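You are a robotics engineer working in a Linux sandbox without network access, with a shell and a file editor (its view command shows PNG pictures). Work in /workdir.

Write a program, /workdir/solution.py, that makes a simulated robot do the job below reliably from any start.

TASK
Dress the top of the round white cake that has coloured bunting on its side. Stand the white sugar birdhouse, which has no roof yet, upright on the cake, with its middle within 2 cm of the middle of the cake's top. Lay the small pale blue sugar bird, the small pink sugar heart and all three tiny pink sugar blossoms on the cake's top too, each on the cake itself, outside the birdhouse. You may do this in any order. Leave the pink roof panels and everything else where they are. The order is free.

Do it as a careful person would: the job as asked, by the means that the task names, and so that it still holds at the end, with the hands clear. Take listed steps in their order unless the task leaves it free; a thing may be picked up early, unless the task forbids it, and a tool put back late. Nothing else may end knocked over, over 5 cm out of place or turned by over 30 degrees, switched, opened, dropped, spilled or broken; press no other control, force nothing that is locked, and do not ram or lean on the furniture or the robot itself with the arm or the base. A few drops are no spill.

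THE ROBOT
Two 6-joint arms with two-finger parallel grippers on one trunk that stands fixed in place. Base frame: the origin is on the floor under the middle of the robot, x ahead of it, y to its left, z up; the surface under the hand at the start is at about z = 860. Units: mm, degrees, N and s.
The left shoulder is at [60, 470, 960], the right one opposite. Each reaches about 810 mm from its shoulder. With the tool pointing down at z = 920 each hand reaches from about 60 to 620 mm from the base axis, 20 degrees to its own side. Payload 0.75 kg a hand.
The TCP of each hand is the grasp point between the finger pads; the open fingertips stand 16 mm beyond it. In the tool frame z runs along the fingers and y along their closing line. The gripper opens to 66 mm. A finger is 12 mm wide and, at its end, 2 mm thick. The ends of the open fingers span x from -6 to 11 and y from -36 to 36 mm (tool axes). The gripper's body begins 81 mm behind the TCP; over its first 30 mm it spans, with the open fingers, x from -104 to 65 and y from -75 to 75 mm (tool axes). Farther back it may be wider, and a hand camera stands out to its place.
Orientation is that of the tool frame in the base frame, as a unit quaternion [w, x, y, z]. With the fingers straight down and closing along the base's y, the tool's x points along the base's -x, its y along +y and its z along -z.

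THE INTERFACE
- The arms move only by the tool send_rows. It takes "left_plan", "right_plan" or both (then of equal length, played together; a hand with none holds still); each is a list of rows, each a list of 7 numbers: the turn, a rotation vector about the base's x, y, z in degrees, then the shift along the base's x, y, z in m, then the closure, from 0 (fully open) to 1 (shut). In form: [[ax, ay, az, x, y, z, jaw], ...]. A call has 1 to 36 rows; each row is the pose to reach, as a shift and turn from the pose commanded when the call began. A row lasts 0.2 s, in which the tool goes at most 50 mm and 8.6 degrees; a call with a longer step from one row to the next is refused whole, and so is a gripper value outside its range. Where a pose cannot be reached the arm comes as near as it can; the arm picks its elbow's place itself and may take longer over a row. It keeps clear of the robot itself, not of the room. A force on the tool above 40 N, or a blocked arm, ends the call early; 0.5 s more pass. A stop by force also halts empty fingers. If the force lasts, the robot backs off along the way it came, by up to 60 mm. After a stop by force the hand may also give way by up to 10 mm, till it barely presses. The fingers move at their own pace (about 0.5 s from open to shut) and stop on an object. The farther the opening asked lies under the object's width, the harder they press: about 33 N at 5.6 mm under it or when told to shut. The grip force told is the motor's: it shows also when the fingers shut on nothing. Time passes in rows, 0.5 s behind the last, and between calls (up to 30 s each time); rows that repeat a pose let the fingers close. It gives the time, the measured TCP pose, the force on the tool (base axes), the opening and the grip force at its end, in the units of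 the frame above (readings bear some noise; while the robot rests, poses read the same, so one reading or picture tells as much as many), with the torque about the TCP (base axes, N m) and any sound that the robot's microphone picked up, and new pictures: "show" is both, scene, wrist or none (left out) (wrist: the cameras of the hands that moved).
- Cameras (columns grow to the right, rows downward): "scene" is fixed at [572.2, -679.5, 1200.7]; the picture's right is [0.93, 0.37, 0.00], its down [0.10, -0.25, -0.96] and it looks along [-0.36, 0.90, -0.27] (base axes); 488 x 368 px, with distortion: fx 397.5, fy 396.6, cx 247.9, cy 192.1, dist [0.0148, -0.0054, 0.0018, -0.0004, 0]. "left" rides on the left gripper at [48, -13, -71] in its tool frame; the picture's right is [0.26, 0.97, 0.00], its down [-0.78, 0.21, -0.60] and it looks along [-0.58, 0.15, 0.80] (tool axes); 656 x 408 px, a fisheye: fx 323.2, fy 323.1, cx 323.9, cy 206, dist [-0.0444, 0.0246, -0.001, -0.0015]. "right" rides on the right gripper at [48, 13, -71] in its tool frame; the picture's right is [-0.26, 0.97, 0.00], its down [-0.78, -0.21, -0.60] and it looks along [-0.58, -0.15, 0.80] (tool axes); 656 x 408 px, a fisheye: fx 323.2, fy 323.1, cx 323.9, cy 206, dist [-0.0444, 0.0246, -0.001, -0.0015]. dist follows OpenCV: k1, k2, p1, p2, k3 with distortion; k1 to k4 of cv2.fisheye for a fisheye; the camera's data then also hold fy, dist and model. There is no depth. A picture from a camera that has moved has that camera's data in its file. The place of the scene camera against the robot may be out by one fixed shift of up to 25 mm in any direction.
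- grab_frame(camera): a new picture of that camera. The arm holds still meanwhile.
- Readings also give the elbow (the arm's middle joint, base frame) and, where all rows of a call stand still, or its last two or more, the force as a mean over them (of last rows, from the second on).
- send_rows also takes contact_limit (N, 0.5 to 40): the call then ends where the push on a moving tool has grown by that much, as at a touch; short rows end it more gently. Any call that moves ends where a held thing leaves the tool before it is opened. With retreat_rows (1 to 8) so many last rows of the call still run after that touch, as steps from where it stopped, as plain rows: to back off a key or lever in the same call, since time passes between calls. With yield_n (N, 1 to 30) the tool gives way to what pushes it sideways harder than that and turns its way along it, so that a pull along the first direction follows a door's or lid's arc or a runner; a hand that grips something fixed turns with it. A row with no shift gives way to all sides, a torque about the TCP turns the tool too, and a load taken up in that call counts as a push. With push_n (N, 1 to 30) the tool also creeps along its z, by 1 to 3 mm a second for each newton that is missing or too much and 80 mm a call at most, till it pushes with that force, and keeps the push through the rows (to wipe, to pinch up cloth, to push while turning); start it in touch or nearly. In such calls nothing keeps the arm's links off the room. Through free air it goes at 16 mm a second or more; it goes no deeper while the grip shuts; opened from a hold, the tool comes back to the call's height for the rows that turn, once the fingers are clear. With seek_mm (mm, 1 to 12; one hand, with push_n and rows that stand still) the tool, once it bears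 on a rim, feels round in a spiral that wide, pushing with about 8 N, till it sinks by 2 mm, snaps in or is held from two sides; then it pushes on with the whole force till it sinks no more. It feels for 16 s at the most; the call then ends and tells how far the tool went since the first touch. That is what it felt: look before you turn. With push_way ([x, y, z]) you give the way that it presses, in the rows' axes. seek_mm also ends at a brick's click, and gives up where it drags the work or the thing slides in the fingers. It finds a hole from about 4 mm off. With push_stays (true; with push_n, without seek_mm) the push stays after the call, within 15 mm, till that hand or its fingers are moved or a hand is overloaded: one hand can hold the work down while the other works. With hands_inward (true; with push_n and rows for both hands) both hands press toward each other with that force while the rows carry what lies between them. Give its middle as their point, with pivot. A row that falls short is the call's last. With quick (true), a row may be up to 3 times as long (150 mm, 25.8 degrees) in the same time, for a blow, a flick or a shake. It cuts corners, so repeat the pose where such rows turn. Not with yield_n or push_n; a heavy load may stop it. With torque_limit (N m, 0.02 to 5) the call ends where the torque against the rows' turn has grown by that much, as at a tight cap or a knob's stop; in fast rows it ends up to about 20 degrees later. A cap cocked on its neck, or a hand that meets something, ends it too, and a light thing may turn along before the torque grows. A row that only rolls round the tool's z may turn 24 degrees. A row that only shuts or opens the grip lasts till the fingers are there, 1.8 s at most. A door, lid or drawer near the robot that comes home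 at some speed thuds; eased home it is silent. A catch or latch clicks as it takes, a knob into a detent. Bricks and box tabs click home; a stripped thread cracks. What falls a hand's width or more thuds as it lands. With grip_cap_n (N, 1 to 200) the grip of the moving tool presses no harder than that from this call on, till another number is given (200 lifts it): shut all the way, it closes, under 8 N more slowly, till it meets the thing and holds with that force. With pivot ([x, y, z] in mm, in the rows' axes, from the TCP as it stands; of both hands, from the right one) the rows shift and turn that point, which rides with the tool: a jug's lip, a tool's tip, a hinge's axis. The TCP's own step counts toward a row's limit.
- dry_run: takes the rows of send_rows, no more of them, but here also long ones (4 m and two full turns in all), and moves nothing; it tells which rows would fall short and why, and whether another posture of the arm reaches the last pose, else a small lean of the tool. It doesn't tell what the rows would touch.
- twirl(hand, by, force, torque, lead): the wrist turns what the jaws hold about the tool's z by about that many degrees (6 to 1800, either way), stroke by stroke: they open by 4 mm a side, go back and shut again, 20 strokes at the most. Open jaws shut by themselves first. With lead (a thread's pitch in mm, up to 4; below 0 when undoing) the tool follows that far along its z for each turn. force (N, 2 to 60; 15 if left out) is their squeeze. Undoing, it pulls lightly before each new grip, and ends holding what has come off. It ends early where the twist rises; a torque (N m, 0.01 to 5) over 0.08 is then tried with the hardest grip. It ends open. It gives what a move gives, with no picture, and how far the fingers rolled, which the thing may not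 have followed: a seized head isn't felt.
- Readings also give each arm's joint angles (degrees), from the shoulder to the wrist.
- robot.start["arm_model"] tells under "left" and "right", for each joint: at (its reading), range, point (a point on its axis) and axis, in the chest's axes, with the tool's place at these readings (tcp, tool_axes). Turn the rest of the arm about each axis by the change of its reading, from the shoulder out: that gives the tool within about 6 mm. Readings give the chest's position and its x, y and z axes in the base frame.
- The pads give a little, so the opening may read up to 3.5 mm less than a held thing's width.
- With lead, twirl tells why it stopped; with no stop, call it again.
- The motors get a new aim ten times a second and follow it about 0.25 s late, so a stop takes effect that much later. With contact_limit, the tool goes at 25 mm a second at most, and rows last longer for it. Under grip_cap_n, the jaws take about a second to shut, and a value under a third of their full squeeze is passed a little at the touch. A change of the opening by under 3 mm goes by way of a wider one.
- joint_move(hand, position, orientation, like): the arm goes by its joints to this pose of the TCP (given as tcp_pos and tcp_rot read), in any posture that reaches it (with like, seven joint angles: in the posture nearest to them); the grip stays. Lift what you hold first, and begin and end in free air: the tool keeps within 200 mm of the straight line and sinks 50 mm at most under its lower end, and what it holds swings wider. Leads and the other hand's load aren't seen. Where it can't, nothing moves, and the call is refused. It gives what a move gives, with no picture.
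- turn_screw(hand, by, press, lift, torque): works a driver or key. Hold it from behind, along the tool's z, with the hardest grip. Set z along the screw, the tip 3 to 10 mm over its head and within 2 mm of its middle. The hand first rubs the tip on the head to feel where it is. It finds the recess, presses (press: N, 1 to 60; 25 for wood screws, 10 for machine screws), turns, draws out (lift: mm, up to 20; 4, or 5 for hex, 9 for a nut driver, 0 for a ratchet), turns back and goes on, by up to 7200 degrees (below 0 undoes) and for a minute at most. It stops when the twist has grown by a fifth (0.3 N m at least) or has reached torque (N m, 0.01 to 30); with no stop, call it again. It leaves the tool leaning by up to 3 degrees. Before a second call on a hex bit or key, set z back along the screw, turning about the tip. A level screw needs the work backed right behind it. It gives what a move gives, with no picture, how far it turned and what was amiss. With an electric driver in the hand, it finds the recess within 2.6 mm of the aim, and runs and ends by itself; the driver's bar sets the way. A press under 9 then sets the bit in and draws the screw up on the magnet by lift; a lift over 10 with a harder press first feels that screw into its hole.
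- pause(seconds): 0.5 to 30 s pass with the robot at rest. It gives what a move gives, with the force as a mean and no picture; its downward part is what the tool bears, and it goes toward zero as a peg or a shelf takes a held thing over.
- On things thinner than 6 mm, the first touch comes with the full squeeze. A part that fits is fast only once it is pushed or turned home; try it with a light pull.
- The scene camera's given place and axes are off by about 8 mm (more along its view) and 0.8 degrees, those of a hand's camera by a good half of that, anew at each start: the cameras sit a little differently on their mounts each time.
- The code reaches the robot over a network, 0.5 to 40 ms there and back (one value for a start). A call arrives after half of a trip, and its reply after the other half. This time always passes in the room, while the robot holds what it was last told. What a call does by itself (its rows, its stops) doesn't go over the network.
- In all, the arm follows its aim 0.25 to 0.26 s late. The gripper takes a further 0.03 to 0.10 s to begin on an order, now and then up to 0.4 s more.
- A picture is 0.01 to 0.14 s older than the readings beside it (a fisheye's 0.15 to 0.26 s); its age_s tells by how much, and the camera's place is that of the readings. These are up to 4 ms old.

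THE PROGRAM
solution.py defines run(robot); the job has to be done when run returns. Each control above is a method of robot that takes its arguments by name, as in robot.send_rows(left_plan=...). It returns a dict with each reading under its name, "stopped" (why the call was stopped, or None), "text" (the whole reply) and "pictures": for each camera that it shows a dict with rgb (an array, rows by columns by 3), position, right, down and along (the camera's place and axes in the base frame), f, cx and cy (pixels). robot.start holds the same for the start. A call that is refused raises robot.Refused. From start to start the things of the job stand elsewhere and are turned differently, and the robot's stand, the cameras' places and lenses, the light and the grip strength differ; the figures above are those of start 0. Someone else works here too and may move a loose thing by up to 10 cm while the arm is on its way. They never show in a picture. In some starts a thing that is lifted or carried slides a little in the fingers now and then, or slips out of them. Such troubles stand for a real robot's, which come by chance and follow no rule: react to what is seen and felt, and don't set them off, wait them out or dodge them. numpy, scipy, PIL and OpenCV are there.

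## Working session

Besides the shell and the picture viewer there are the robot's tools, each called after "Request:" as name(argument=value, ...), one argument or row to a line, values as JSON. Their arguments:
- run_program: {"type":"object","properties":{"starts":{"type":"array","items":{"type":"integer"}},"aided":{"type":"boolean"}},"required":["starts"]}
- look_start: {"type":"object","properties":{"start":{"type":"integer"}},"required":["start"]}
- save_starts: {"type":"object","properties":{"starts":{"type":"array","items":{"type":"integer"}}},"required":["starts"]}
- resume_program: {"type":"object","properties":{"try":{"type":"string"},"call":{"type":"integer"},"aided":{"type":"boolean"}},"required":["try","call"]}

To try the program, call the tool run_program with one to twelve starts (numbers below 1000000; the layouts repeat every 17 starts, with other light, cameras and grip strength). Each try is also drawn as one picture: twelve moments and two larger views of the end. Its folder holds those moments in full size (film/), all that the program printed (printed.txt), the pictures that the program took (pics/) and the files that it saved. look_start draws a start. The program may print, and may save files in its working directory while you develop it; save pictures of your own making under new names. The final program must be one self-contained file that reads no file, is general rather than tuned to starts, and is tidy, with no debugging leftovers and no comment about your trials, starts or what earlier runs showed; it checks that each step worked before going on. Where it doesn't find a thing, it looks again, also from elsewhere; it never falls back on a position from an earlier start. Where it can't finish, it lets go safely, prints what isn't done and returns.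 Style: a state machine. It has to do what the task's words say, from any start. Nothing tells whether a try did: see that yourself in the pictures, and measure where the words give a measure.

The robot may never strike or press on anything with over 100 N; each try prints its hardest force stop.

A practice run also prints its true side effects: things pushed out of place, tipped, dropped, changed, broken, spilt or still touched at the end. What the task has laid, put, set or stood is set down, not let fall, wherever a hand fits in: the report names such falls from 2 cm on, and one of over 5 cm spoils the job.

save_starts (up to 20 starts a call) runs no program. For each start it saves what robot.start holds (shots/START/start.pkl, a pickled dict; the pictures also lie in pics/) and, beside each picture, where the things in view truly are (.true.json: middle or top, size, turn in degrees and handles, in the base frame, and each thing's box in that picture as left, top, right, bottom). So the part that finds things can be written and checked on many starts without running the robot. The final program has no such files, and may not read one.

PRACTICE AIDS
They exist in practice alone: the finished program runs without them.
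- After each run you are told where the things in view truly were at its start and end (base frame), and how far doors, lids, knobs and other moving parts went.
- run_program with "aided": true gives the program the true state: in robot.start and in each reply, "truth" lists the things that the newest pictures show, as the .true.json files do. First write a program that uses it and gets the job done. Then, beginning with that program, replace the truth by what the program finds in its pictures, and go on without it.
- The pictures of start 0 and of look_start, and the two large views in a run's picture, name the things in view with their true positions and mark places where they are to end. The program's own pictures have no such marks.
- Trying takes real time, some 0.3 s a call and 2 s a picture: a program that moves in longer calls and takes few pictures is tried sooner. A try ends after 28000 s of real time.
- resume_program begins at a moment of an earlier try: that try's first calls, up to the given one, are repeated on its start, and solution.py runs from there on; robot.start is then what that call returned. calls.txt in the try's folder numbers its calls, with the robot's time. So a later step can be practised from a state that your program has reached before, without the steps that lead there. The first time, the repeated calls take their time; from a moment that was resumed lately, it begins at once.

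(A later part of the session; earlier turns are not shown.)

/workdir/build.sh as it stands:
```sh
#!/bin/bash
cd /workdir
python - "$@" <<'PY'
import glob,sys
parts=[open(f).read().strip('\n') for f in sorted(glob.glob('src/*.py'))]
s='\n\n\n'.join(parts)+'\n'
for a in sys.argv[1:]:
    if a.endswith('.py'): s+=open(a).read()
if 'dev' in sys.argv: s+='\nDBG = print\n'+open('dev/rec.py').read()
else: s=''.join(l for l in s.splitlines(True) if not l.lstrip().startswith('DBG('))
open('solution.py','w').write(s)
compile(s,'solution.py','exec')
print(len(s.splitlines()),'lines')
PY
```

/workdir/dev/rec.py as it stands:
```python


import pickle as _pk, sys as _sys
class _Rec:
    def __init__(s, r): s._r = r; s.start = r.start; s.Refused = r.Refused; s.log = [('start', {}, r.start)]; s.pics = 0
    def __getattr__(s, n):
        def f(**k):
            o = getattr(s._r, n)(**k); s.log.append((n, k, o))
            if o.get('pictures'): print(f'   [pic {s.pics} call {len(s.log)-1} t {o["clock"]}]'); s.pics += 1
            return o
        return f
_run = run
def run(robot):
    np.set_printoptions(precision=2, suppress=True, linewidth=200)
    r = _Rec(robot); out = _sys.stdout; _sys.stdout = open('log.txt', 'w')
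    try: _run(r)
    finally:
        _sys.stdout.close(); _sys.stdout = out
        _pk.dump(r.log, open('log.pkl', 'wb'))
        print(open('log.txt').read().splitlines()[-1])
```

```bash
cd /workdir && cat src/a_geometry.py src/b_camera.py
```

```text
"""Dress the cake: lay five sugar decorations on it and stand the birdhouse in their middle.

The arms' readings are off by some degrees, so the program first calibrates itself: each hand
camera against its own fingers, and the joints against the grain of the table. Every thing is
found in the hand cameras' pictures, looked at again before it is taken, set down by touch and
looked for on the cake afterwards. Lengths are in mm, angles in degrees, all in the base frame.
"""
import functools
import itertools
from collections import Counter
from dataclasses import dataclass

import cv2
import numpy as np
from scipy.ndimage import map_coordinates
from scipy.optimize import least_squares
from scipy.spatial.transform import Rotation

SIDE = {"left": 1, "right": -1}
UP = np.array([0.0, 0.0, 1.0])
TABLE = 860.0
MAT_THICKNESS = 3.0


# ------------------------------------------------------------------ geometry and kinematics

UPPER_ARM = np.array([60.0, 0.0, 300.0])
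FOREARM = 300.0
HAND = 199.8
TIP_Z, TIP_NEAR, TIP_FAR = 16.0, 8.6, -1.2      # the fingertips' edge, in tool axes
FULL_OPENING = 66.0


def turn(vector):
    return Rotation.from_rotvec(vector, degrees=True).as_matrix()


def turn_vector(matrix):
    return Rotation.from_matrix(matrix).as_rotvec(degrees=True)


def about_y(angle):
    c, s = np.cos(np.radians(angle)), np.sin(np.radians(angle))
    return np.array([[c, 0, s], [0, 1, 0], [-s, 0, c]])


def about_z(angle):
    c, s = np.cos(np.radians(angle)), np.sin(np.radians(angle))
    return np.array([[c, -s, 0], [s, c, 0], [0, 0, 1]])


def heading(angle):
    return about_z(angle)[:2, 0]


def bearing(vector):
    return np.degrees(np.arctan2(vector[1], vector[0]))


def wrap(angle, period=360.0):
    return (angle + period / 2) % period - period / 2


def norm(vectors):
    return np.linalg.norm(vectors, axis=-1)


def tool_axes(yaw, lean):
    """Fingers down, then leant to point towards the bearing yaw; they close across it."""
    return about_z(yaw) @ about_y(180 - lean)


def shoulder(hand):
    return np.array([60.0, 470.0 * SIDE[hand], 960.0])


def forward(hand, q):
    """The TCP and the tool's axes at six joint angles."""
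    axes = about_z(q[0]) @ about_y(q[1])
    point = shoulder(hand) + axes @ UPPER_ARM
    axes = axes @ about_y(q[2])
    point = point + axes[:, 2] * FOREARM
    axes = axes @ about_z(q[3]) @ about_y(q[4]) @ about_z(q[5])
    return point + axes[:, 2] * HAND, axes


def inverse(hand, tcp, axes):
    """The joint angles for a pose; the arm comes out stretched where that is too far."""
    wrist = tcp - axes[:, 2] * HAND - shoulder(hand)
    upper, span = norm(UPPER_ARM), norm(wrist)
    crook = np.degrees(np.arctan2(UPPER_ARM[0], UPPER_ARM[2]))
    bend, rise = np.degrees(np.arccos(np.clip(
        [(span ** 2 - upper ** 2 - FOREARM ** 2) / (2 * upper * FOREARM),
         (span ** 2 + upper ** 2 - FOREARM ** 2) / (2 * upper * span)], -1, 1)))
    swing = bearing(wrist)
    lift = np.degrees(np.arctan2(norm(wrist[:2]), wrist[2])) - rise - crook
    m = (about_z(swing) @ about_y(lift + bend + crook)).T @ axes
    wrist_angles = np.degrees([np.arctan2(m[1, 2], m[0, 2]), np.arccos(np.clip(m[2, 2], -1, 1)),
                               np.arctan2(m[2, 1], -m[2, 0])])
    return np.array([swing, lift, bend + crook, *wrist_angles])


def comfortable(q):
    """Whether joint angles keep well away from the stretched arm and from every limit."""
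    return 40 < q[2] < 160 and abs(q[3]) < 70 and 20 < q[4] < 118 and abs(q[5]) < 155


def read_joints(hand, reply):
    w, x, y, z = reply[hand + "_tcp_rot"]
    return inverse(hand, np.array(reply[hand + "_tcp_pos"]),
                   Rotation.from_quat([x, y, z, w]).as_matrix())


def pinch_point(lean):
    """The middle of what the pads catch of a flat thing, level with their low corner (tool axes)."""
    return np.array([10.5, 0.0, TIP_Z]) + 5.5 * np.exp(-lean / 20) * tool_axes(0, lean)[0]


def stance_pose(stance):
    """The TCP and the tool's axes at a stance: the pinch point's x, y, z, the yaw and the lean."""
    axes = tool_axes(stance[3], stance[4])
    return stance[:3] - axes @ pinch_point(stance[4]), axes


def stance_joints(hand, stance):
    return inverse(hand, *stance_pose(np.asarray(stance, float)))


# ------------------------------------------------------------------ pictures and calibration

GRID_ORIGIN = np.array([150.0, -640.0])         # the part of the table that is mapped
GRID_SIZE = np.array([700.0, 1280.0])


def table_grid(step, z=TABLE, origin=GRID_ORIGIN, size=GRID_SIZE):
    x, y = np.meshgrid(*(np.arange(o, o + s, step) for o, s in zip(origin, size)), indexing="ij")
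    return np.stack([x, y, np.full_like(x, z)], -1).astype(np.float32)


def blur(image, sigma):
    return cv2.GaussianBlur(image, (0, 0), sigma)


def disc(radius):
    return cv2.getStructuringElement(cv2.MORPH_ELLIPSE, (2 * radius + 1, 2 * radius + 1))


def finger_sections(opening, side):
    """Corners of a finger's cross-sections from its tip to the rail, in tool axes."""
    middle = (TIP_NEAR + TIP_FAR) / 2
    # height over the tip; then y and half the width, of the inner and of the outer face
    shape = ((0, 0, 5, 2.2, 5), (44, 4.3, 21, 21.3, 14), (54, 5.3, 25, 29, 22),
             (66, 6.5, 25, 31, 22), (72, 7, 18, 33, 18), (97, 7, 20, 33, 20))
    return np.array([[[middle + x * half, side * (opening / 2 + y), TIP_Z - row[0]]
                      for y, half in (row[1:3], row[3:]) for x in (-1, 1)] for row in shape])


def finger_edges(opening):
    """Points on the fingers' outline as the hand camera sees it, and the outline's direction."""
    points, directions = [], []
    for side in (-1, 1):
        def at(x, y, height):
            return np.array([x, side * (opening / 2 + y), TIP_Z - height])
        for a, b, shares in ((at(TIP_NEAR, 2.16, 0), at(14.2, 14.3, 28), np.linspace(0.12, 1, 14)),
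                             (at(TIP_FAR, 0, 0), at(TIP_NEAR, 0, 0), np.linspace(0.2, 0.8, 6)),
                             (at(-14.2, 3.5, 36), at(TIP_FAR, 0, 0), np.linspace(0, 0.9, 14))):
            points.append(a + np.outer(shares, b - a))
            directions.append(np.tile(side * (b - a) / norm(b - a), (len(shares), 1)))
    return np.vstack(points), np.vstack(directions)


def stretch(angle, lens):
    """The fisheye's distortion at an angle from its axis."""
    t = angle * angle
    return 1 + t * (lens[0] + t * (lens[1] + t * (lens[2] + t * lens[3])))


@functools.cache
def pixel_rays(shape, focal, centre, lens):
    """The direction of every pixel, in the camera's axes."""
    flat = (np.moveaxis(np.indices(shape)[::-1], 0, -1) - centre) / focal
    radius = angle = norm(flat)[..., None] + 1e-9
    for _ in range(6):
        angle = radius / stretch(angle, lens)
    return np.concatenate([np.sin(angle) * flat / radius, np.cos(angle)], -1).astype(np.float32)


class View:
    """A hand camera's picture. The calibration keeps its pose (place, axes) up to date."""

    def __init__(self, hand, reply):
        picture = reply["pictures"][hand]
        self.hand, self.rgb, self.clock = hand, picture["rgb"], reply["clock"]
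        self.focal = np.array([picture["f"], picture["fy"]], np.float32)
        self.centre = np.array([picture["cx"], picture["cy"]], np.float32)
        self.lens = tuple(map(float, picture["dist"]))
        self.rays = pixel_rays(self.rgb.shape[:2], tuple(self.focal), tuple(self.centre), self.lens)
        self.opening = reply[hand + "_width"]
        self.joints = read_joints(hand, reply)
        self.place = np.array(picture["position"], float)
        self.axes = Rotation.from_matrix(
            np.array([picture[name] for name in ("right", "down", "along")]).T).as_matrix()
        tcp, axes = forward(hand, self.joints)
        self.given_mount = axes.T @ (self.place - tcp), axes.T @ self.axes
        self.slack = np.zeros(6)        # the turn and shift that the arm's model leaves over
        self.free = None                # the pixels that the fingers don't hide
        smooth = blur(self.rgb.astype(np.float32), 0.7)
        brightest = smooth.max(-1)
        self.pale = smooth.min(-1) / (brightest + 8) * np.clip(brightest / 50 - 0.6, 0, 1)

    def pixels_of_local(self, points):
        radius = np.hypot(points[..., 0], points[..., 1]) + 1e-9
        angle = np.minimum(np.arctan2(radius, points[..., 2]), 1.6)
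        scale = angle * stretch(angle, self.lens) / radius
        return points[..., :2] * scale[..., None] * self.focal + self.centre

    def local(self, points):
        return (points - self.place.astype(points.dtype)) @ self.axes.astype(points.dtype)

    def pixels(self, points):
        return self.pixels_of_local(self.local(np.asarray(points)))

    def sample(self, image, points):
        """An image's values at a two-dimensional array of points; 0 outside the picture."""
        where = self.pixels(points).astype(np.float32)
        return cv2.remap(image, where[..., 0], where[..., 1], cv2.INTER_LINEAR)

    def footprint(self, points):
        """About how many mm of a level surface one pixel covers at points."""
        away = points - self.place.astype(points.dtype)
        return (away * away).sum(-1) / np.abs(away[..., 2]) / self.focal[0]

    def mask_fingers(self, mount):
        lit = cv2.dilate(self.rgb.max(-1), disc(2)) > 12
        hidden = (~lit).astype(np.uint8)
        for side in (-1, 1):
            sections = (finger_sections(self.opening, side) - mount[0]) @ mount[1]
            for pair in zip(sections, sections[1:]):
                hull = cv2.convexHull(self.pixels_of_local(np.vstack(pair)).astype(np.int32))
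                cv2.fillConvexPoly(hidden, hull, 1)
        self.free = 1 - cv2.dilate(hidden, disc(3)).astype(np.float32)

    def surfaces(self):
        """Masks of the bare wood and of the green cutting mat."""
        r, g, b = cv2.split(blur(self.rgb.astype(np.float32), 1))
        wood = ((r > 70) & (r > g) & (g > 1.08 * b) & (r > 1.2 * b)).astype(np.uint8)
        mat = ((g > 1.15 * r) & (g > 45)).astype(np.uint8)
        return (cv2.morphologyEx(wood, cv2.MORPH_OPEN, disc(3)),
                cv2.morphologyEx(mat, cv2.MORPH_CLOSE, disc(2)))


def fit_mount(views):
    """The camera's place and axes on the tool, from the fingers' outline in its pictures."""
    place = np.mean([view.given_mount[0] for view in views], 0)
    axes = Rotation.from_matrix([view.given_mount[1] for view in views]).mean().as_matrix()
    view = views[0]
    bright = np.median([v.rgb.max(-1) for v in views], 0)
    points, directions = finger_edges(np.mean([v.opening for v in views]))

    def project(change, tool_points):
        return view.pixels_of_local((tool_points - place - change[3:]) @ turn(change[:3]) @ axes)

    change = np.zeros(6)
    for reach in (45, 25, 12, 6, 3, 3):
        pixels = project(change, points)
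        along = project(change, points + 0.1 * directions) - pixels
        outward = along[:, ::-1] * [1, -1] / norm(along)[:, None]
        steps = np.arange(-reach - 3, reach + 3.1, 0.25)
        probes = pixels[:, None] + steps[:, None] * outward[:, None]
        values = map_coordinates(bright, [probes[..., 1], probes[..., 0]], order=1, mode="nearest")
        windows = np.lib.stride_tricks.sliding_window_view(values, 25, axis=1)
        dark, light = windows[..., 0], windows[..., -1]
        contrast = (light - dark) / (light + dark + 20) * (dark < 110)
        best = contrast.argmax(1)
        edge = windows[np.arange(len(best)), best]
        lit_share = np.clip((edge - edge[:, :1]) / (edge[:, -1:] - edge[:, :1] + 1e-6), 0, 1)
        found = pixels + (steps[best] + 6.125 - 0.25 * lit_share.sum(1))[:, None] * outward
        weight = (contrast.max(1) > 0.2) / max(0.5, reach / 10)
        change = least_squares(
            lambda c: np.r_[((project(c, points) - found) * outward).sum(1) * weight,
                            c[:3] / 0.4, c[3:] / 8], change, loss="soft_l1").x
    return place + change[3:], turn(change[:3]) @ axes


class Grain:
    """The fine pattern of wood and mat that a view shows, laid flat on the table's plane."""

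    def __init__(self, view, step):
        self.view, self.step, self.place, self.axes = view, step, view.place, view.axes
        grid = table_grid(step)
        wood, mat = view.surfaces()
        usable = cv2.erode((wood | mat) * view.free, disc(2))
        shade = np.log(view.rgb.sum(-1, dtype=np.float32) + 20)
        both = view.sample(cv2.merge([shade, usable, mat.astype(np.float32)]), grid)
        self.seen = ((both[..., 1] > 0.99) & (view.footprint(grid) < 2.6)).astype(np.float32)
        self.on_mat = both[..., 2] > 0.5
        fine, wide = (blur(both[..., 0] * self.seen, mm / step) / (blur(self.seen, mm / step) + 1e-6)
                      for mm in (1.0, 5.0))
        self.pattern = (fine - wide) * self.seen

    def rays(self, cells):
        points = np.c_[GRID_ORIGIN + cells * self.step, np.full(len(cells), TABLE)]
        return (points - self.place) @ self.axes

    def match(self, other, reach):
        """Patches that both show, as a Tie, or None."""
        half, reach = int(24 / self.step), int(reach / self.step)
        shared = cv2.blur(self.seen * other.seen, (2 * half + 1, 2 * half + 1))
        edge, found = half + reach, []
        for i, j in itertools.product(*(range(edge, n - edge, half + 2) for n in shared.shape)):
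            if shared[i, j] < 0.85:
                continue
            score = cv2.matchTemplate(
                other.pattern[i - edge:i + edge + 1, j - edge:j + edge + 1],
                self.pattern[i - half:i + half + 1, j - half:j + half + 1], cv2.TM_CCOEFF_NORMED)
            _, best, _, (col, row) = cv2.minMaxLoc(score)
            if best < 0.6 or min(row, col) < 1 or max(row, col) >= 2 * reach:
                continue
            s = score[row - 1:row + 2, col - 1:col + 2].astype(float)
            cross = (s[2, 0] + s[0, 2] - s[2, 2] - s[0, 0]) / 4
            curve = np.array([[2 * best - s[0, 1] - s[2, 1], cross],
                              [cross, 2 * best - s[1, 0] - s[1, 2]]])
            sharpness, ways = np.linalg.eigh(curve)
            if sharpness[0] < 1e-4:
                continue
            rest = np.linalg.solve(curve, [(s[2, 1] - s[0, 1]) / 2, (s[1, 2] - s[1, 0]) / 2])
            if abs(rest).max() < 1.5:
                weight = ways * np.sqrt(np.minimum(sharpness / (1.02 - best), 1)) @ ways.T
                found.append(((i, j), rest + (i + row - reach, j + col - reach), weight,
                              TABLE + MAT_THICKNESS * self.on_mat[i, j]))
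        if len(found) < 4:
            return None
        here, there, weights, heights = map(np.array, zip(*found))
        return Tie((self.view, other.view), (self.rays(here), other.rays(there)), weights, heights)


@dataclass
class Tie:
    """Rays of two views that meet the table in the same points."""
    views: tuple
    rays: tuple
    weights: np.ndarray
    heights: np.ndarray


class Calibration:
    """Each arm's joint offsets and camera mount, adjusted so that all pictures agree."""

    OFFSET_SPREAD = np.array([1.5, 1.0, 1.0, 3.0, 3.0, 3.0])
    TCP_SPREAD = 4.0
    SLACK_SPREAD = np.array([0.1, 0.1, 0.1, 0.5, 0.5, 0.7])

    def __init__(self, views):
        self.views, self.ties = list(views), []
        self.offsets = {hand: np.zeros(6) for hand in SIDE}
        self.mounts = {hand: fit_mount([v for v in views if v.hand == hand]) for hand in SIDE}
        for view in views:
            view.mask_fingers(self.mounts[view.hand])
            self.locate(view)
        for step, reach, tolerance in ((2.0, 36, 3.0), (2.0, 36, 1.5), (1.25, 6, 0.5)):
            grains = [Grain(view, step) for view in views]
            self.ties = list(filter(None, (one.match(other, reach)
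                                           for one, other in itertools.combinations(grains, 2))))
            self.adjust(tolerance)

    def view(self, hand, reply):
        view = View(hand, reply)
        view.mask_fingers(self.mounts[hand])
        self.locate(view)
        return view

    def agreement(self, hand):
        """How many patches of a hand's pictures meet their counterparts within a millimetre."""
        total = 0
        for tie in self.ties:
            if all(view.hand == hand for view in tie.views):
                (a, _), (b, _) = (self.landing(view, rays, tie.heights)
                                  for view, rays in zip(tie.views, tie.rays))
                total += (norm(a - b) < 1).sum()
        return total

    def camera(self, hand, joints):
        tcp, axes = forward(hand, joints)
        return tcp + axes @ self.mounts[hand][0], axes @ self.mounts[hand][1]

    def locate(self, view):
        place, axes = self.camera(view.hand, view.joints + self.offsets[view.hand])
        view.place, view.axes = place + view.slack[3:], turn(view.slack[:3]) @ axes

    def joint_effects(self, view):
        """The camera's turn and shift for a degree of each joint."""
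        joints = view.joints + self.offsets[view.hand]
        place, axes = self.camera(view.hand, joints)
        moved = [self.camera(view.hand, joints + 0.01 * unit) for unit in np.eye(6)]
        return np.array([np.r_[turn_vector(a @ axes.T), p - place] for p, a in moved]).T / 0.01

    @staticmethod
    def landing(view, rays, heights):
        """Where rays meet the table, and how that changes with the camera's turn and shift."""
        rays = rays @ view.axes.T
        rays = rays * ((heights - view.place[2]) / rays[:, 2])[:, None]
        slide = np.zeros((len(rays), 2, 3))
        slide[:, :, :2] = np.eye(2)
        slide[:, :, 2] = -rays[:, :2] / rays[:, 2:]
        swing = np.radians(np.cross(rays[:, None], slide))
        return (view.place + rays)[:, :2], np.concatenate([swing, slide], -1)

    def adjust(self, tolerance):
        """Robust Gauss-Newton on the joint offsets and on each view's slack."""
        arm_at = {hand: 6 * i + np.arange(6) for i, hand in enumerate(SIDE)}
        view_at = {view: 12 + 6 * i + np.arange(6) for i, view in enumerate(self.views)}
        prior = np.diag(np.r_[np.tile(self.OFFSET_SPREAD, 2),
                              np.tile(self.SLACK_SPREAD, len(self.views))] ** -2.0)
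        for hand in SIDE:
            joints = np.mean([view.joints for view in self.views if view.hand == hand], 0)
            shifts = np.array([forward(hand, joints + unit)[0] - forward(hand, joints)[0]
                               for unit in np.eye(6)]) / self.TCP_SPREAD
            prior[np.ix_(arm_at[hand], arm_at[hand])] += shifts @ shifts.T
        for _ in range(12):
            state = np.concatenate([self.offsets[h] for h in SIDE] + [v.slack for v in self.views])
            effects = {view: np.c_[self.joint_effects(view), np.eye(6)] for view in self.views}
            normal, slope = prior.copy(), prior @ state
            for tie in self.ties:
                (a, da), (b, db) = (self.landing(view, rays, tie.heights)
                                    for view, rays in zip(tie.views, tie.rays))
                miss = (tie.weights @ (a - b)[..., None])[..., 0]
                trust = 1.5 / tolerance / np.sqrt(1 + (2 * norm(miss) / tolerance) ** 2)
                rows = np.concatenate([da @ effects[tie.views[0]], -db @ effects[tie.views[1]]], -1)
                rows = (tie.weights @ rows * trust[:, None, None]).reshape(-1, 24)
                at = np.concatenate([np.r_[arm_at[v.hand], view_at[v]] for v in tie.views])
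                np.add.at(normal, np.ix_(at, at), rows.T @ rows)
                np.add.at(slope, at, rows.T @ (miss * trust[:, None]).ravel())
            state = state - np.linalg.solve(normal, slope)
            self.offsets = {hand: state[arm_at[hand]] for hand in SIDE}
            for view in self.views:
                view.slack = state[view_at[view]]
                self.locate(view)
```

```bash
cd /workdir && ./build.sh dev
```

```text
1511 lines
```

Request:
run_program(
  starts=[2,3,5,14,15,13,7,10,17,23,18,25],
)

```text
start 2: the program ran to its end; ended at 385 s after 186 calls; force stops 0; side effects: none; picture: runs/012_start2/film.png
truly, at the start (base frame, mm): sugar bird middle [492.0, 254.0, 862.0], turned 4.0 degrees; display cake top top [340.0, 0.0, 960.0], turned -90.0 degrees; sugar blossom middle [428.0, -231.0, 862.0], turned -125.0 degrees; sugar blossom middle [255.0, -219.0, 862.0], turned 166.0 degrees; sugar blossom middle [345.0, 295.0, 862.0], turned 173.0 degrees; sugar heart middle [258.0, 172.0, 861.0], turned 99.0 degrees; sugar birdhouse middle [477.0, -70.0, 905.0], turned 0.0 degrees; display cake middle [340.0, 0.0, 910.0], turned -90.0 degrees; sugar perch middle [602.0, 245.0, 880.0], turned -90.0 degrees
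truly, at the end (base frame, mm): sugar bird middle [313.0, 36.0, 962.0], turned -77.0 degrees; display cake top top [340.0, 0.0, 960.0], turned -90.0 degrees; sugar blossom middle [365.0, -43.0, 962.0], turned -104.0 degrees; sugar blossom middle [315.0, -42.0, 962.0], turned 166.0 degrees; sugar blossom middle [364.0, 44.0, 962.0], turned -157.0 degrees; sugar heart middle [292.0, -2.0, 961.0], turned 88.0 degrees; sugar birdhouse middle [336.0, -1.0, 1005.0], turned 64.0 degrees
truly, parts that move: plunger button slides from 0 (shut) to 5 (open) mm: -0 at the start, -0 to -0 on the way, -0 at the end; turntable plate turns from 0 (shut) to 360 (open) degrees: -0 at the start, -0 to -0 on the way, -0 at the end; kitchen scale tare button slides from 0 (shut) to 2 (open) mm: -0 at the start, -0 to -0 on the way, -0 at the end
The cake is dressed.

start 3: the program ran to its end; ended at 413 s after 193 calls; force stops 0; side effects: none; picture: runs/012_start3/film.png
truly, at the start (base frame, mm): sugar bird middle [465.0, 319.0, 862.0], turned 65.0 degrees; display cake top top [340.0, 50.0, 960.0], turned -90.0 degrees; sugar blossom middle [386.0, -229.0, 862.0], turned 106.0 degrees; sugar blossom middle [462.0, -161.0, 862.0], turned -64.0 degrees; sugar blossom middle [457.0, 284.0, 862.0], turned 14.0 degrees; sugar heart middle [346.0, 281.0, 861.0], turned -48.0 degrees; sugar birdhouse middle [374.0, -83.0, 905.0], turned 0.0 degrees; display cake middle [340.0, 50.0, 910.0], turned -90.0 degrees; drying pad middle [635.0, 245.0, 869.0], turned -94.0 degrees; sugar roof panel middle [642.0, -103.0, 877.0], turned -84.0 degrees
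truly, at the end (base frame, mm): sugar bird middle [300.0, 72.0, 962.0], turned -59.0 degrees; display cake top top [340.0, 50.0, 960.0], turned -90.0 degrees; sugar blossom middle [301.0, 19.0, 962.0], turned 175.0 degrees; sugar blossom middle [316.0, 7.0, 962.0], turned -64.0 degrees; sugar blossom middle [386.0, 53.0, 962.0], turned 95.0 degrees; sugar heart middle [362.0, 94.0, 961.0], turned -78.0 degrees; sugar birdhouse middle [339.0, 52.0, 1005.0], turned -111.0 degrees
truly, parts that move: plunger button slides from 0 (shut) to 5 (open) mm: -0 at the start, -0 to -0 on the way, -0 at the end; turntable plate turns from 0 (shut) to 360 (open) degrees: -0 at the start, -0 to -0 on the way, -0 at the end
The cake is dressed.

start 5: the program ran to its end; ended at 788 s after 260 calls; force stops 0; side effects: blossom on the floor; blossom was dropped, not set down; picture: runs/012_start5/film.png
truly, at the start (base frame, mm): sugar bird middle [441.0, 184.0, 862.0], turned 24.0 degrees; display cake top top [340.0, 0.0, 960.0], turned -90.0 degrees; sugar blossom middle [372.0, -265.0, 862.0], turned -46.0 degrees; sugar blossom middle [364.0, -200.0, 862.0], turned -43.0 degrees; sugar heart middle [384.0, 134.0, 861.0], turned -142.0 degrees; sugar birdhouse middle [401.0, -160.0, 905.0], turned 0.0 degrees; display cake middle [340.0, 0.0, 910.0], turned -90.0 degrees
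truly, at the end (base frame, mm): sugar bird middle [312.0, 36.0, 962.0], turned -76.0 degrees; display cake top top [340.0, 0.0, 960.0], turned -90.0 degrees; sugar blossom middle [382.0, -19.0, 962.0], turned -47.0 degrees; sugar heart middle [289.0, 0.0, 961.0], turned -125.0 degrees; sugar birdhouse middle [338.0, -1.0, 1005.0], turned 60.0 degrees
truly, parts that move: plunger button slides from 0 (shut) to 5 (open) mm: -0 at the start, -0 to -0 on the way, -0 at the end; turntable plate turns from 0 (shut) to 360 (open) degrees: -0 at the start, -0 to -0 on the way, -0 at the end; kitchen scale tare button slides from 0 (shut) to 2 (open) mm: -0 at the start, -0 to -0 on the way, -0 at the end
Not done, or not seen done: blossom

start 14: the program ran to its end; ended at 1071 s after 284 calls; force stops 0; side effects: none; picture: runs/012_start14/film.png
truly, at the start (base frame, mm): sugar bird middle [507.0, 89.0, 862.0], turned -56.0 degrees; display cake top top [340.0, 0.0, 960.0], turned -90.0 degrees; sugar blossom middle [290.0, 287.0, 862.0], turned -159.0 degrees; sugar heart middle [518.0, 207.0, 861.0], turned 90.0 degrees; sugar birdhouse middle [475.0, -194.0, 905.0], turned 0.0 degrees; display cake middle [340.0, 0.0, 910.0], turned -90.0 degrees; kitchen scale tare button middle [524.0, 680.0, 879.0], slid to -0.0 (shut 0.0, open 2.0); dried paste offcut middle [541.0, 624.0, 862.0], turned -55.0 degrees; gum paste ball middle [600.0, 530.0, 884.0]; kitchen scale middle [610.0, 735.0, 869.0], turned -90.0 degrees
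truly, at the end (base frame, mm): sugar bird middle [455.0, 4.0, 862.0], turned -62.0 degrees; display cake top top [340.0, 0.0, 960.0], turned -90.0 degrees; sugar blossom middle [313.0, -46.0, 962.0], turned -159.0 degrees; sugar blossom middle [296.0, 21.0, 962.0], turned 122.0 degrees; sugar heart middle [318.0, 42.0, 961.0], turned 110.0 degrees; sugar birdhouse middle [340.0, -3.0, 1005.0], turned 50.0 degrees
truly, parts that move: kitchen scale tare button slides from 0 (shut) to 2 (open) mm: -0 at the start, -0 to -0 on the way, -0 at the end; plunger button slides from 0 (shut) to 5 (open) mm: -0 at the start, -0 to -0 on the way, -0 at the end; turntable plate turns from 0 (shut) to 360 (open) degrees: -0 at the start, -0 to -0 on the way, -0 at the end
Not done, or not seen done: bird

start 15: the program ran to its end; ended at 440 s after 207 calls; force stops 0; side effects: none; picture: runs/012_start15/film.png
truly, at the start (base frame, mm): sugar bird middle [371.0, 112.0, 862.0], turned 34.0 degrees; display cake top top [340.0, 0.0, 960.0], turned -90.0 degrees; sugar blossom middle [339.0, -292.0, 862.0], turned -123.0 degrees; sugar blossom middle [400.0, -252.0, 862.0], turned -149.0 degrees; sugar blossom middle [477.0, 128.0, 862.0], turned -152.0 degrees; sugar heart middle [403.0, 150.0, 861.0], turned 62.0 degrees; sugar birdhouse middle [451.0, -305.0, 905.0], turned 0.0 degrees; display cake middle [340.0, 0.0, 910.0], turned -90.0 degrees
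truly, at the end (base frame, mm): sugar bird middle [383.0, 6.0, 962.0], turned 138.0 degrees; display cake top top [340.0, 0.0, 960.0], turned -90.0 degrees; sugar blossom middle [315.0, -43.0, 962.0], turned -123.0 degrees; sugar blossom middle [381.0, -24.0, 962.0], turned -67.0 degrees; sugar blossom middle [291.0, 11.0, 962.0], turned 145.0 degrees; sugar heart middle [307.0, 35.0, 961.0], turned 2.0 degrees; sugar birdhouse middle [341.0, 0.0, 1005.0], turned 61.0 degrees
truly, parts that move: plunger button slides from 0 (shut) to 5 (open) mm: -0 at the start, -0 to -0 on the way, -0 at the end; turntable plate turns from 0 (shut) to 360 (open) degrees: -0 at the start, -0 to -0 on the way, -0 at the end
The cake is dressed.

start 13: the program ran to its end; ended at 448 s after 193 calls; force stops 0; side effects: none; picture: runs/012_start13/film.png
truly, at the start (base frame, mm): sugar bird middle [510.0, 203.0, 862.0], turned 162.0 degrees; display cake top top [340.0, 0.0, 960.0], turned -90.0 degrees; sugar blossom middle [471.0, -271.0, 862.0], turned -32.0 degrees; sugar blossom middle [428.0, 307.0, 862.0], turned -81.0 degrees; sugar heart middle [434.0, 107.0, 861.0], turned -122.0 degrees; sugar birdhouse middle [481.0, -163.0, 905.0], turned 0.0 degrees; display cake middle [340.0, 0.0, 910.0], turned -90.0 degrees; sugar roof panel middle [642.0, -153.0, 877.0], turned -84.0 degrees
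truly, at the end (base frame, mm): sugar bird middle [298.0, 33.0, 962.0], turned 105.0 degrees; display cake top top [341.0, 0.0, 960.0], turned -90.0 degrees; sugar blossom middle [293.0, 1.0, 962.0], turned -129.0 degrees; sugar blossom middle [325.0, 47.0, 962.0], turned -27.0 degrees; sugar heart middle [365.0, 42.0, 961.0], turned -57.0 degrees; sugar birdhouse middle [341.0, -1.0, 1005.0], turned 50.0 degrees
truly, parts that move: plunger button slides from 0 (shut) to 5 (open) mm: -0 at the start, -0 to -0 on the way, -0 at the end; turntable plate turns from 0 (shut) to 360 (open) degrees: -0 at the start, -0 to -0 on the way, -0 at the end
The cake is dressed.

start 7: the program ran to its end; ended at 734 s after 359 calls; force stops 0; side effects: none; picture: runs/012_start7/film.png
truly, at the start (base frame, mm): sugar bird middle [423.0, 130.0, 862.0], turned -25.0 degrees; display cake top top [340.0, 0.0, 960.0], turned -90.0 degrees; sugar blossom middle [243.0, -71.0, 862.0], turned -93.0 degrees; sugar blossom middle [480.0, 241.0, 862.0], turned -19.0 degrees; sugar heart middle [259.0, 153.0, 861.0], turned -173.0 degrees; sugar birdhouse middle [459.0, -151.0, 905.0], turned 0.0 degrees; display cake middle [340.0, 0.0, 910.0], turned -90.0 degrees; sugar perch middle [602.0, 245.0, 880.0], turned -90.0 degrees; drying pad middle [635.0, 195.0, 869.0], turned -94.0 degrees; sugar disc middle [660.0, 197.0, 876.0], turned -90.0 degrees
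truly, at the end (base frame, mm): sugar bird middle [298.0, 22.0, 962.0], turned -77.0 degrees; display cake top top [339.0, 1.0, 960.0], turned -91.0 degrees; sugar blossom middle [295.0, -12.0, 962.0], turned 161.0 degrees; sugar blossom middle [332.0, 55.0, 965.0], turned 12.0 degrees; sugar heart middle [365.0, 43.0, 961.0], turned 146.0 degrees; sugar birdhouse middle [339.0, -6.0, 1005.0], turned 56.0 degrees
truly, parts that move: plunger button slides from 0 (shut) to 5 (open) mm: -0 at the start, -0 to -0 on the way, -0 at the end; turntable plate turns from 0 (shut) to 360 (open) degrees: -0 at the start, -0 to -0 on the way, -0 at the end
The cake is dressed.

start 10: the program ran to its end; ended at 808 s after 271 calls; force stops 0; side effects: none; picture: runs/012_start10/film.png
truly, at the start (base frame, mm): sugar bird middle [455.0, 281.0, 862.0], turned -100.0 degrees; display cake top top [340.0, 0.0, 960.0], turned -90.0 degrees; sugar blossom middle [281.0, -134.0, 862.0], turned -126.0 degrees; sugar blossom middle [413.0, -279.0, 862.0], turned -19.0 degrees; sugar blossom middle [401.0, 311.0, 862.0], turned -22.0 degrees; sugar heart middle [456.0, 87.0, 861.0], turned -51.0 degrees; sugar birdhouse middle [355.0, -233.0, 905.0], turned 0.0 degrees; display cake middle [340.0, 0.0, 910.0], turned -90.0 degrees; drying pad middle [635.0, 195.0, 869.0], turned -94.0 degrees; sugar disc middle [660.0, 197.0, 876.0], turned -90.0 degrees
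truly, at the end (base frame, mm): sugar bird middle [313.0, 47.0, 962.0], turned 110.0 degrees; display cake top top [340.0, 0.0, 960.0], turned -90.0 degrees; sugar blossom middle [316.0, -42.0, 962.0], turned -137.0 degrees; sugar blossom middle [292.0, 9.0, 964.0], turned -115.0 degrees; sugar heart middle [291.0, 12.0, 961.0], turned -38.0 degrees; sugar birdhouse middle [336.0, -1.0, 1005.0], turned 56.0 degrees
truly, parts that move: plunger button slides from 0 (shut) to 5 (open) mm: -0 at the start, -0 to -0 on the way, -0 at the end; turntable plate turns from 0 (shut) to 360 (open) degrees: -0 at the start, -0 to -0 on the way, -0 at the end; kitchen scale tare button slides from 0 (shut) to 2 (open) mm: -0 at the start, -0 to -0 on the way, -0 at the end
Not done, or not seen done: blossom

start 17: the program ran to its end; ended at 403 s after 193 calls; force stops 0; side effects: none; picture: runs/012_start17/film.png
truly, at the start (base frame, mm): sugar bird middle [503.0, 207.0, 862.0], turned 102.0 degrees; display cake top top [340.0, 0.0, 960.0], turned -90.0 degrees; sugar blossom middle [454.0, -238.0, 862.0], turned 72.0 degrees; sugar blossom middle [403.0, 236.0, 862.0], turned 32.0 degrees; sugar heart middle [427.0, 162.0, 861.0], turned -27.0 degrees; sugar birdhouse middle [329.0, -240.0, 905.0], turned 0.0 degrees; display cake middle [340.0, 0.0, 910.0], turned -90.0 degrees; drying pad middle [635.0, 195.0, 869.0], turned -94.0 degrees; sugar disc middle [660.0, 197.0, 876.0], turned -90.0 degrees
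truly, at the end (base frame, mm): sugar bird middle [297.0, 31.0, 962.0], turned 106.0 degrees; display cake top top [340.0, 0.0, 960.0], turned -90.0 degrees; sugar blossom middle [326.0, 49.0, 962.0], turned 63.0 degrees; sugar heart middle [365.0, 43.0, 961.0], turned -69.0 degrees; sugar birdhouse middle [342.0, 1.0, 1005.0], turned 51.0 degrees
truly, parts that move: plunger button slides from 0 (shut) to 5 (open) mm: -0 at the start, -0 to -0 on the way, -0 at the end; turntable plate turns from 0 (shut) to 360 (open) degrees: -0 at the start, -0 to -0 on the way, -0 at the end
The cake is dressed.

start 23: the program ran to its end; ended at 436 s after 214 calls; force stops 0; side effects: none; picture: runs/012_start23/film.png
truly, at the start (base frame, mm): sugar bird middle [475.0, 78.0, 862.0], turned -77.0 degrees; display cake top top [340.0, 0.0, 960.0], turned -90.0 degrees; sugar blossom middle [381.0, -176.0, 862.0], turned 124.0 degrees; sugar blossom middle [370.0, -233.0, 862.0], turned -135.0 degrees; sugar blossom middle [447.0, 230.0, 862.0], turned -23.0 degrees; sugar heart middle [262.0, 127.0, 861.0], turned -52.0 degrees; sugar birdhouse middle [435.0, -152.0, 905.0], turned 0.0 degrees; display cake middle [340.0, 0.0, 910.0], turned -90.0 degrees; sugar roof panel middle [642.0, -153.0, 877.0], turned -84.0 degrees; drying pad middle [645.0, -195.0, 869.0], turned -87.0 degrees; sugar roof panel middle [648.0, -237.0, 877.0], turned -93.0 degrees
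truly, at the end (base frame, mm): sugar bird middle [298.0, 16.0, 962.0], turned -80.0 degrees; display cake top top [340.0, 0.0, 960.0], turned -90.0 degrees; sugar blossom middle [325.0, 47.0, 962.0], turned -134.0 degrees; sugar heart middle [364.0, 44.0, 961.0], turned -83.0 degrees; sugar birdhouse middle [339.0, 2.0, 1005.0], turned 51.0 degrees
truly, parts that move: plunger button slides from 0 (shut) to 5 (open) mm: -0 at the start, -0 to -0 on the way, -0 at the end; turntable plate turns from 0 (shut) to 360 (open) degrees: -0 at the start, -0 to -0 on the way, -0 at the end
The cake is dressed.

start 18: the program ran to its end; ended at 690 s after 226 calls; force stops 0; side effects: birdhouse tipped; display cake was pushed out of place; birdhouse was dropped, not set down; sugar birdhouse was let fall 7 cm into its place; picture: runs/012_start18/film.png
truly, at the start (base frame, mm): sugar bird middle [363.0, 326.0, 862.0], turned 58.0 degrees; display cake top top [340.0, 50.0, 960.0], turned -90.0 degrees; sugar blossom middle [235.0, -180.0, 862.0], turned 166.0 degrees; sugar blossom middle [296.0, -180.0, 862.0], turned -172.0 degrees; sugar blossom middle [409.0, 167.0, 862.0], turned 37.0 degrees; sugar heart middle [332.0, 160.0, 861.0], turned 104.0 degrees; sugar birdhouse middle [387.0, -236.0, 905.0], turned 0.0 degrees; display cake middle [340.0, 50.0, 910.0], turned -90.0 degrees; sugar roof panel middle [642.0, -103.0, 877.0], turned -84.0 degrees
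truly, at the end (base frame, mm): sugar bird middle [247.0, 145.0, 962.0], turned -63.0 degrees; display cake top top [292.0, 149.0, 960.0], turned -76.0 degrees; sugar blossom middle [280.0, 100.0, 962.0], turned -180.0 degrees; sugar blossom middle [301.0, 99.0, 962.0], turned -147.0 degrees; sugar blossom middle [259.0, 187.0, 962.0], turned 60.0 degrees; sugar heart middle [345.0, 147.0, 961.0], turned 131.0 degrees; sugar birdhouse middle [477.0, 33.0, 883.0], turned 42.0 degrees; display cake middle [292.0, 149.0, 910.0], turned -76.0 degrees
truly, parts that move: plunger button slides from 0 (shut) to 5 (open) mm: -0 at the start, -0 to -0 on the way, -0 at the end; turntable plate turns from 0 (shut) to 360 (open) degrees: -0 at the start, -0 to -0 on the way, -0 at the end
Not done, or not seen done: birdhouse

start 25: the program ran to its end; ended at 560 s after 281 calls; force stops 0; side effects: none; picture: runs/012_start25/film.png
truly, at the start (base frame, mm): sugar bird middle [468.0, 149.0, 862.0], turned 22.0 degrees; display cake top top [340.0, 0.0, 960.0], turned -90.0 degrees; sugar blossom middle [329.0, 150.0, 862.0], turned 31.0 degrees; sugar heart middle [299.0, 281.0, 861.0], turned -85.0 degrees; sugar birdhouse middle [441.0, -259.0, 905.0], turned 0.0 degrees; display cake middle [340.0, 0.0, 910.0], turned -90.0 degrees; sugar perch middle [602.0, 245.0, 880.0], turned -90.0 degrees
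truly, at the end (base frame, mm): sugar bird middle [312.0, 37.0, 962.0], turned -76.0 degrees; display cake top top [340.0, 0.0, 960.0], turned -90.0 degrees; sugar blossom middle [315.0, -42.0, 962.0], turned -116.0 degrees; sugar blossom middle [366.0, 40.0, 962.0], turned 32.0 degrees; sugar heart middle [291.0, -1.0, 961.0], turned -99.0 degrees; sugar birdhouse middle [341.0, 0.0, 1005.0], turned 60.0 degrees
truly, parts that move: plunger button slides from 0 (shut) to 5 (open) mm: -0 at the start, -0 to -0 on the way, -0 at the end; turntable plate turns from 0 (shut) to 360 (open) degrees: -0 at the start, -0 to -0 on the way, -0 at the end
The cake is dressed.
```

```bash
cd /workdir && for s in 18 5; do echo == $s; grep -n -E '^[a-z_]+: |width|^(take|lay|nudge|recover|search|inspect)|hard to' runs/012_start$s/log.txt | cut -c1-170; done
```

```text
== 18
32:take bird [369. 324. 882.  10.   0.]
42:   width 16.7 19.9 [ 0.62 -0.51  1.83]
46:lay bird [ 299.   60.  977. -120.    0.]
69:take heart [338. 161. 882. -70.  15.]
80:   width 12.8 12.7 [-0.95 -0.4   0.46]
84:lay heart [396.  39. 977. -60.  15.]
105:take blossom [416. 168. 882. -90.   8.]
116:   width 9.2 9.8 [0.4  0.83 1.27]
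120:lay blossom [ 324.   90.  977. -100.    8.]
143:take blossom [ 242. -181.  882.   60.    8.]
155:   width 9.5 10.6 [1.21 0.04 0.66]
159:lay blossom [321.   9. 977.  60.   8.]
178:take blossom [ 302. -181.  882.   10.    8.]
189:   width 9.5 9.7 [-0.01  0.14  0.62]
193:lay blossom [307.  20. 977. 100.   8.]
212:take birdhouse [ 393. -236.  973.   -1.   21.]
219:   width 45.6 45.0 [ 0.53 -0.39 -1.27]
222:lay birdhouse [ 347.   49. 1013.   60.   21.]
235:The birdhouse is hard to see where it was set down.
238:search birdhouse [ 356.  -66. 1068.  111.    8.]
242:search birdhouse [ 330.   90. 1068.   40.    0.]
246:search birdhouse [ 257.   58. 1068.   -6.    8.]
250:search birdhouse [ 244.   -4. 1068.   11.    8.]
254:search birdhouse [ 296.  124. 1068.  -56.    8.]
258:search birdhouse [ 304.  -29. 1068.   61.    8.]
262:search birdhouse [ 371.  136. 1068. -106.    8.]
266:search birdhouse [ 356.  -66. 1068.  111.    8.]
270:search birdhouse [ 240.   80. 1068.  -60.    0.]
274:search birdhouse [ 260.  130. 1068.  -30.   12.]
278:search birdhouse [ 398.  122. 1068.    0.    0.]
282:search birdhouse [ 438.  138. 1068.  -90.    8.]
286:search birdhouse [ 440.  170. 1068. -120.    0.]
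290:search birdhouse [ 300.  200. 1068.  -90.    0.]
294:search birdhouse [ 240.  -80. 1068.   60.    0.]
298:search birdhouse [ 330.  -90. 1068.  -40.    0.]
302:search birdhouse [ 260. -130. 1068.   30.   12.]
306:search birdhouse [ 398. -122. 1068.    0.    0.]
310:search birdhouse [ 438. -138. 1068.   90.    8.]
314:search birdhouse [ 370.  230. 1068.   60.    0.]
318:search birdhouse [ 250.  250. 1068. -130.    0.]
322:search birdhouse [ 440. -170. 1068.  120.    0.]
326:search birdhouse [ 300. -200. 1068.   90.    0.]
330:search birdhouse [ 470.  260. 1068.  -40.    0.]
334:search birdhouse [ 400.  320. 1068.  -70.   10.]
338:search birdhouse [ 370. -230. 1068.  -60.    0.]
342:search birdhouse [ 250. -250. 1068.  130.    0.]
346:search birdhouse [ 330.  370. 1068.  -20.    0.]
350:search birdhouse [ 470. -260. 1068.   40.    0.]
354:search birdhouse [ 400. -320. 1068.   70.   10.]
358:search birdhouse [ 330. -370. 1068.   20.    0.]
359:inspect birdhouse [ 330. -370. 1068.   20.    0.]
== 5
32:take bird [438. 178. 882. -20.   0.]
43:   width 16.9 18.5 [0.67 1.22 0.81]
47:lay bird [ 304.   35.  977. -120.    0.]
66:take heart [ 386.  132.  882. -100.    8.]
77:   width 12.5 13.3 [-0.03  1.2   0.21]
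81:lay heart [289.  -2. 977. -80.   8.]
102:take blossom [493. 167. 882. -30.   0.]
114:   width 9.4 10.6 [ 0.08 -0.53  0.94]
118:lay blossom [362.  42. 977. -20.   0.]
137:take blossom [ 358. -205.  882.   70.   21.]
149:   width 9.3 10.6 [-0.75 -0.85  0.15]
153:lay blossom [379. -23. 977.  60.  21.]
172:take blossom [ 365. -268.  882.   50.    0.]
183:   width 0.0 10.6 [0.74 0.41 0.52]
184:take: the fingers missed the blossom
185:recover blossom [ 365. -268.  861.   50.    0.]
190:search blossom [ 365. -268. 1027.   50.    0.]
195:search blossom [ 370. -230. 1020.  -60.    0.]
200:search blossom [ 400. -320. 1030.   70.   10.]
205:search blossom [ 330. -370. 1020.   20.    0.]
210:search blossom [ 300. -200. 1020.   90.    0.]
215:search blossom [ 470. -260. 1020.   40.    0.]
220:search blossom [ 250. -250. 1020.  130.    0.]
225:search blossom [ 440. -170. 1030.  120.    0.]
230:search blossom [ 400. -120. 1020.    0.    0.]
235:search blossom [ 330.  -90. 1050.  -40.    0.]
240:search blossom [ 260. -130. 1050.   30.   12.]
245:search blossom [ 368.  -87. 1060.  109.    8.]
250:search blossom [ 463. -116. 1010.   90.    8.]
255:search blossom [ 293.  -79. 1060.   59.    8.]
260:search blossom [ 240.  -80. 1020.   60.    0.]
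265:search blossom [ 250.  -16. 1060.    9.    8.]
270:search blossom [ 250.   13. 1060.   -9.    8.]
275:search blossom [ 369.   83. 1060. -109.    8.]
280:search blossom [ 293.   75. 1060.  -59.    8.]
285:search blossom [ 240.   80. 1020.  -60.    0.]
290:search blossom [ 330.   90. 1050.   40.    0.]
295:search blossom [ 463.  116. 1010.  -90.    8.]
300:search blossom [ 400.  120. 1020.    0.    0.]
305:search blossom [ 260.  130. 1050.  -30.   12.]
310:search blossom [ 440.  170. 1030. -120.    0.]
315:search blossom [ 300.  200. 1020.  -90.    0.]
320:search blossom [ 370.  230. 1020.   60.    0.]
325:search blossom [ 250.  250. 1020. -130.    0.]
330:search blossom [ 470.  260. 1020.  -40.    0.]
335:search blossom [ 400.  320. 1030.  -70.   10.]
347:take birdhouse [ 396. -161.  973.   -0.    8.]
354:   width 45.6 45.0 [-0.57 -0.91 -2.53]
357:lay birdhouse [ 337.   -0. 1013.   55.    8.]
382:search birdhouse [ 248.  -15. 1068.    9.    8.]
387:search birdhouse [ 291.  -78. 1068.   59.    8.]
392:search birdhouse [ 367.  -85. 1068.  109.    8.]
397:search birdhouse [ 248.  -15. 1068.    9.    8.]
402:search birdhouse [ 248.   14. 1068.  -10.    8.]
407:search birdhouse [ 291.   77. 1068.  -60.    8.]
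412:search birdhouse [ 367.   84. 1068. -110.    8.]
417:search birdhouse [ 330.  -90. 1068.  -40.    0.]
422:search birdhouse [ 240.  -80. 1068.   60.    0.]
427:search birdhouse [ 330.   90. 1068.   40.    0.]
432:search birdhouse [ 240.   80. 1068.  -60.    0.]
437:search birdhouse [ 260. -130. 1068.   30.   12.]
442:search birdhouse [ 260.  130. 1068.  -30.   12.]
447:search birdhouse [ 398. -122. 1068.    0.    0.]
452:search birdhouse [ 398.  122. 1068.    0.    0.]
457:search birdhouse [ 438. -138. 1068.   90.    8.]
462:search birdhouse [ 438.  138. 1068.  -90.    8.]
467:search birdhouse [ 440. -170. 1068.  120.    0.]
472:search birdhouse [ 300. -200. 1068.   90.    0.]
477:search birdhouse [ 440.  170. 1068. -120.    0.]
482:search birdhouse [ 300.  200. 1068.  -90.    0.]
487:search birdhouse [ 370. -230. 1068.  -60.    0.]
492:search birdhouse [ 250. -250. 1068.  130.    0.]
497:search birdhouse [ 370.  230. 1068.   60.    0.]
502:search birdhouse [ 250.  250. 1068. -130.    0.]
507:search birdhouse [ 470. -260. 1068.   40.    0.]
512:search birdhouse [ 470.  260. 1068.  -40.    0.]
517:search birdhouse [ 400. -320. 1068.   70.   10.]
522:search birdhouse [ 400.  320. 1068.  -70.   10.]
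527:search birdhouse [ 330. -370. 1068.   20.    0.]
532:search birdhouse [ 330.  370. 1068.  -20.    0.]
533:inspect birdhouse [ 330.  370. 1068.  -20.    0.]
```

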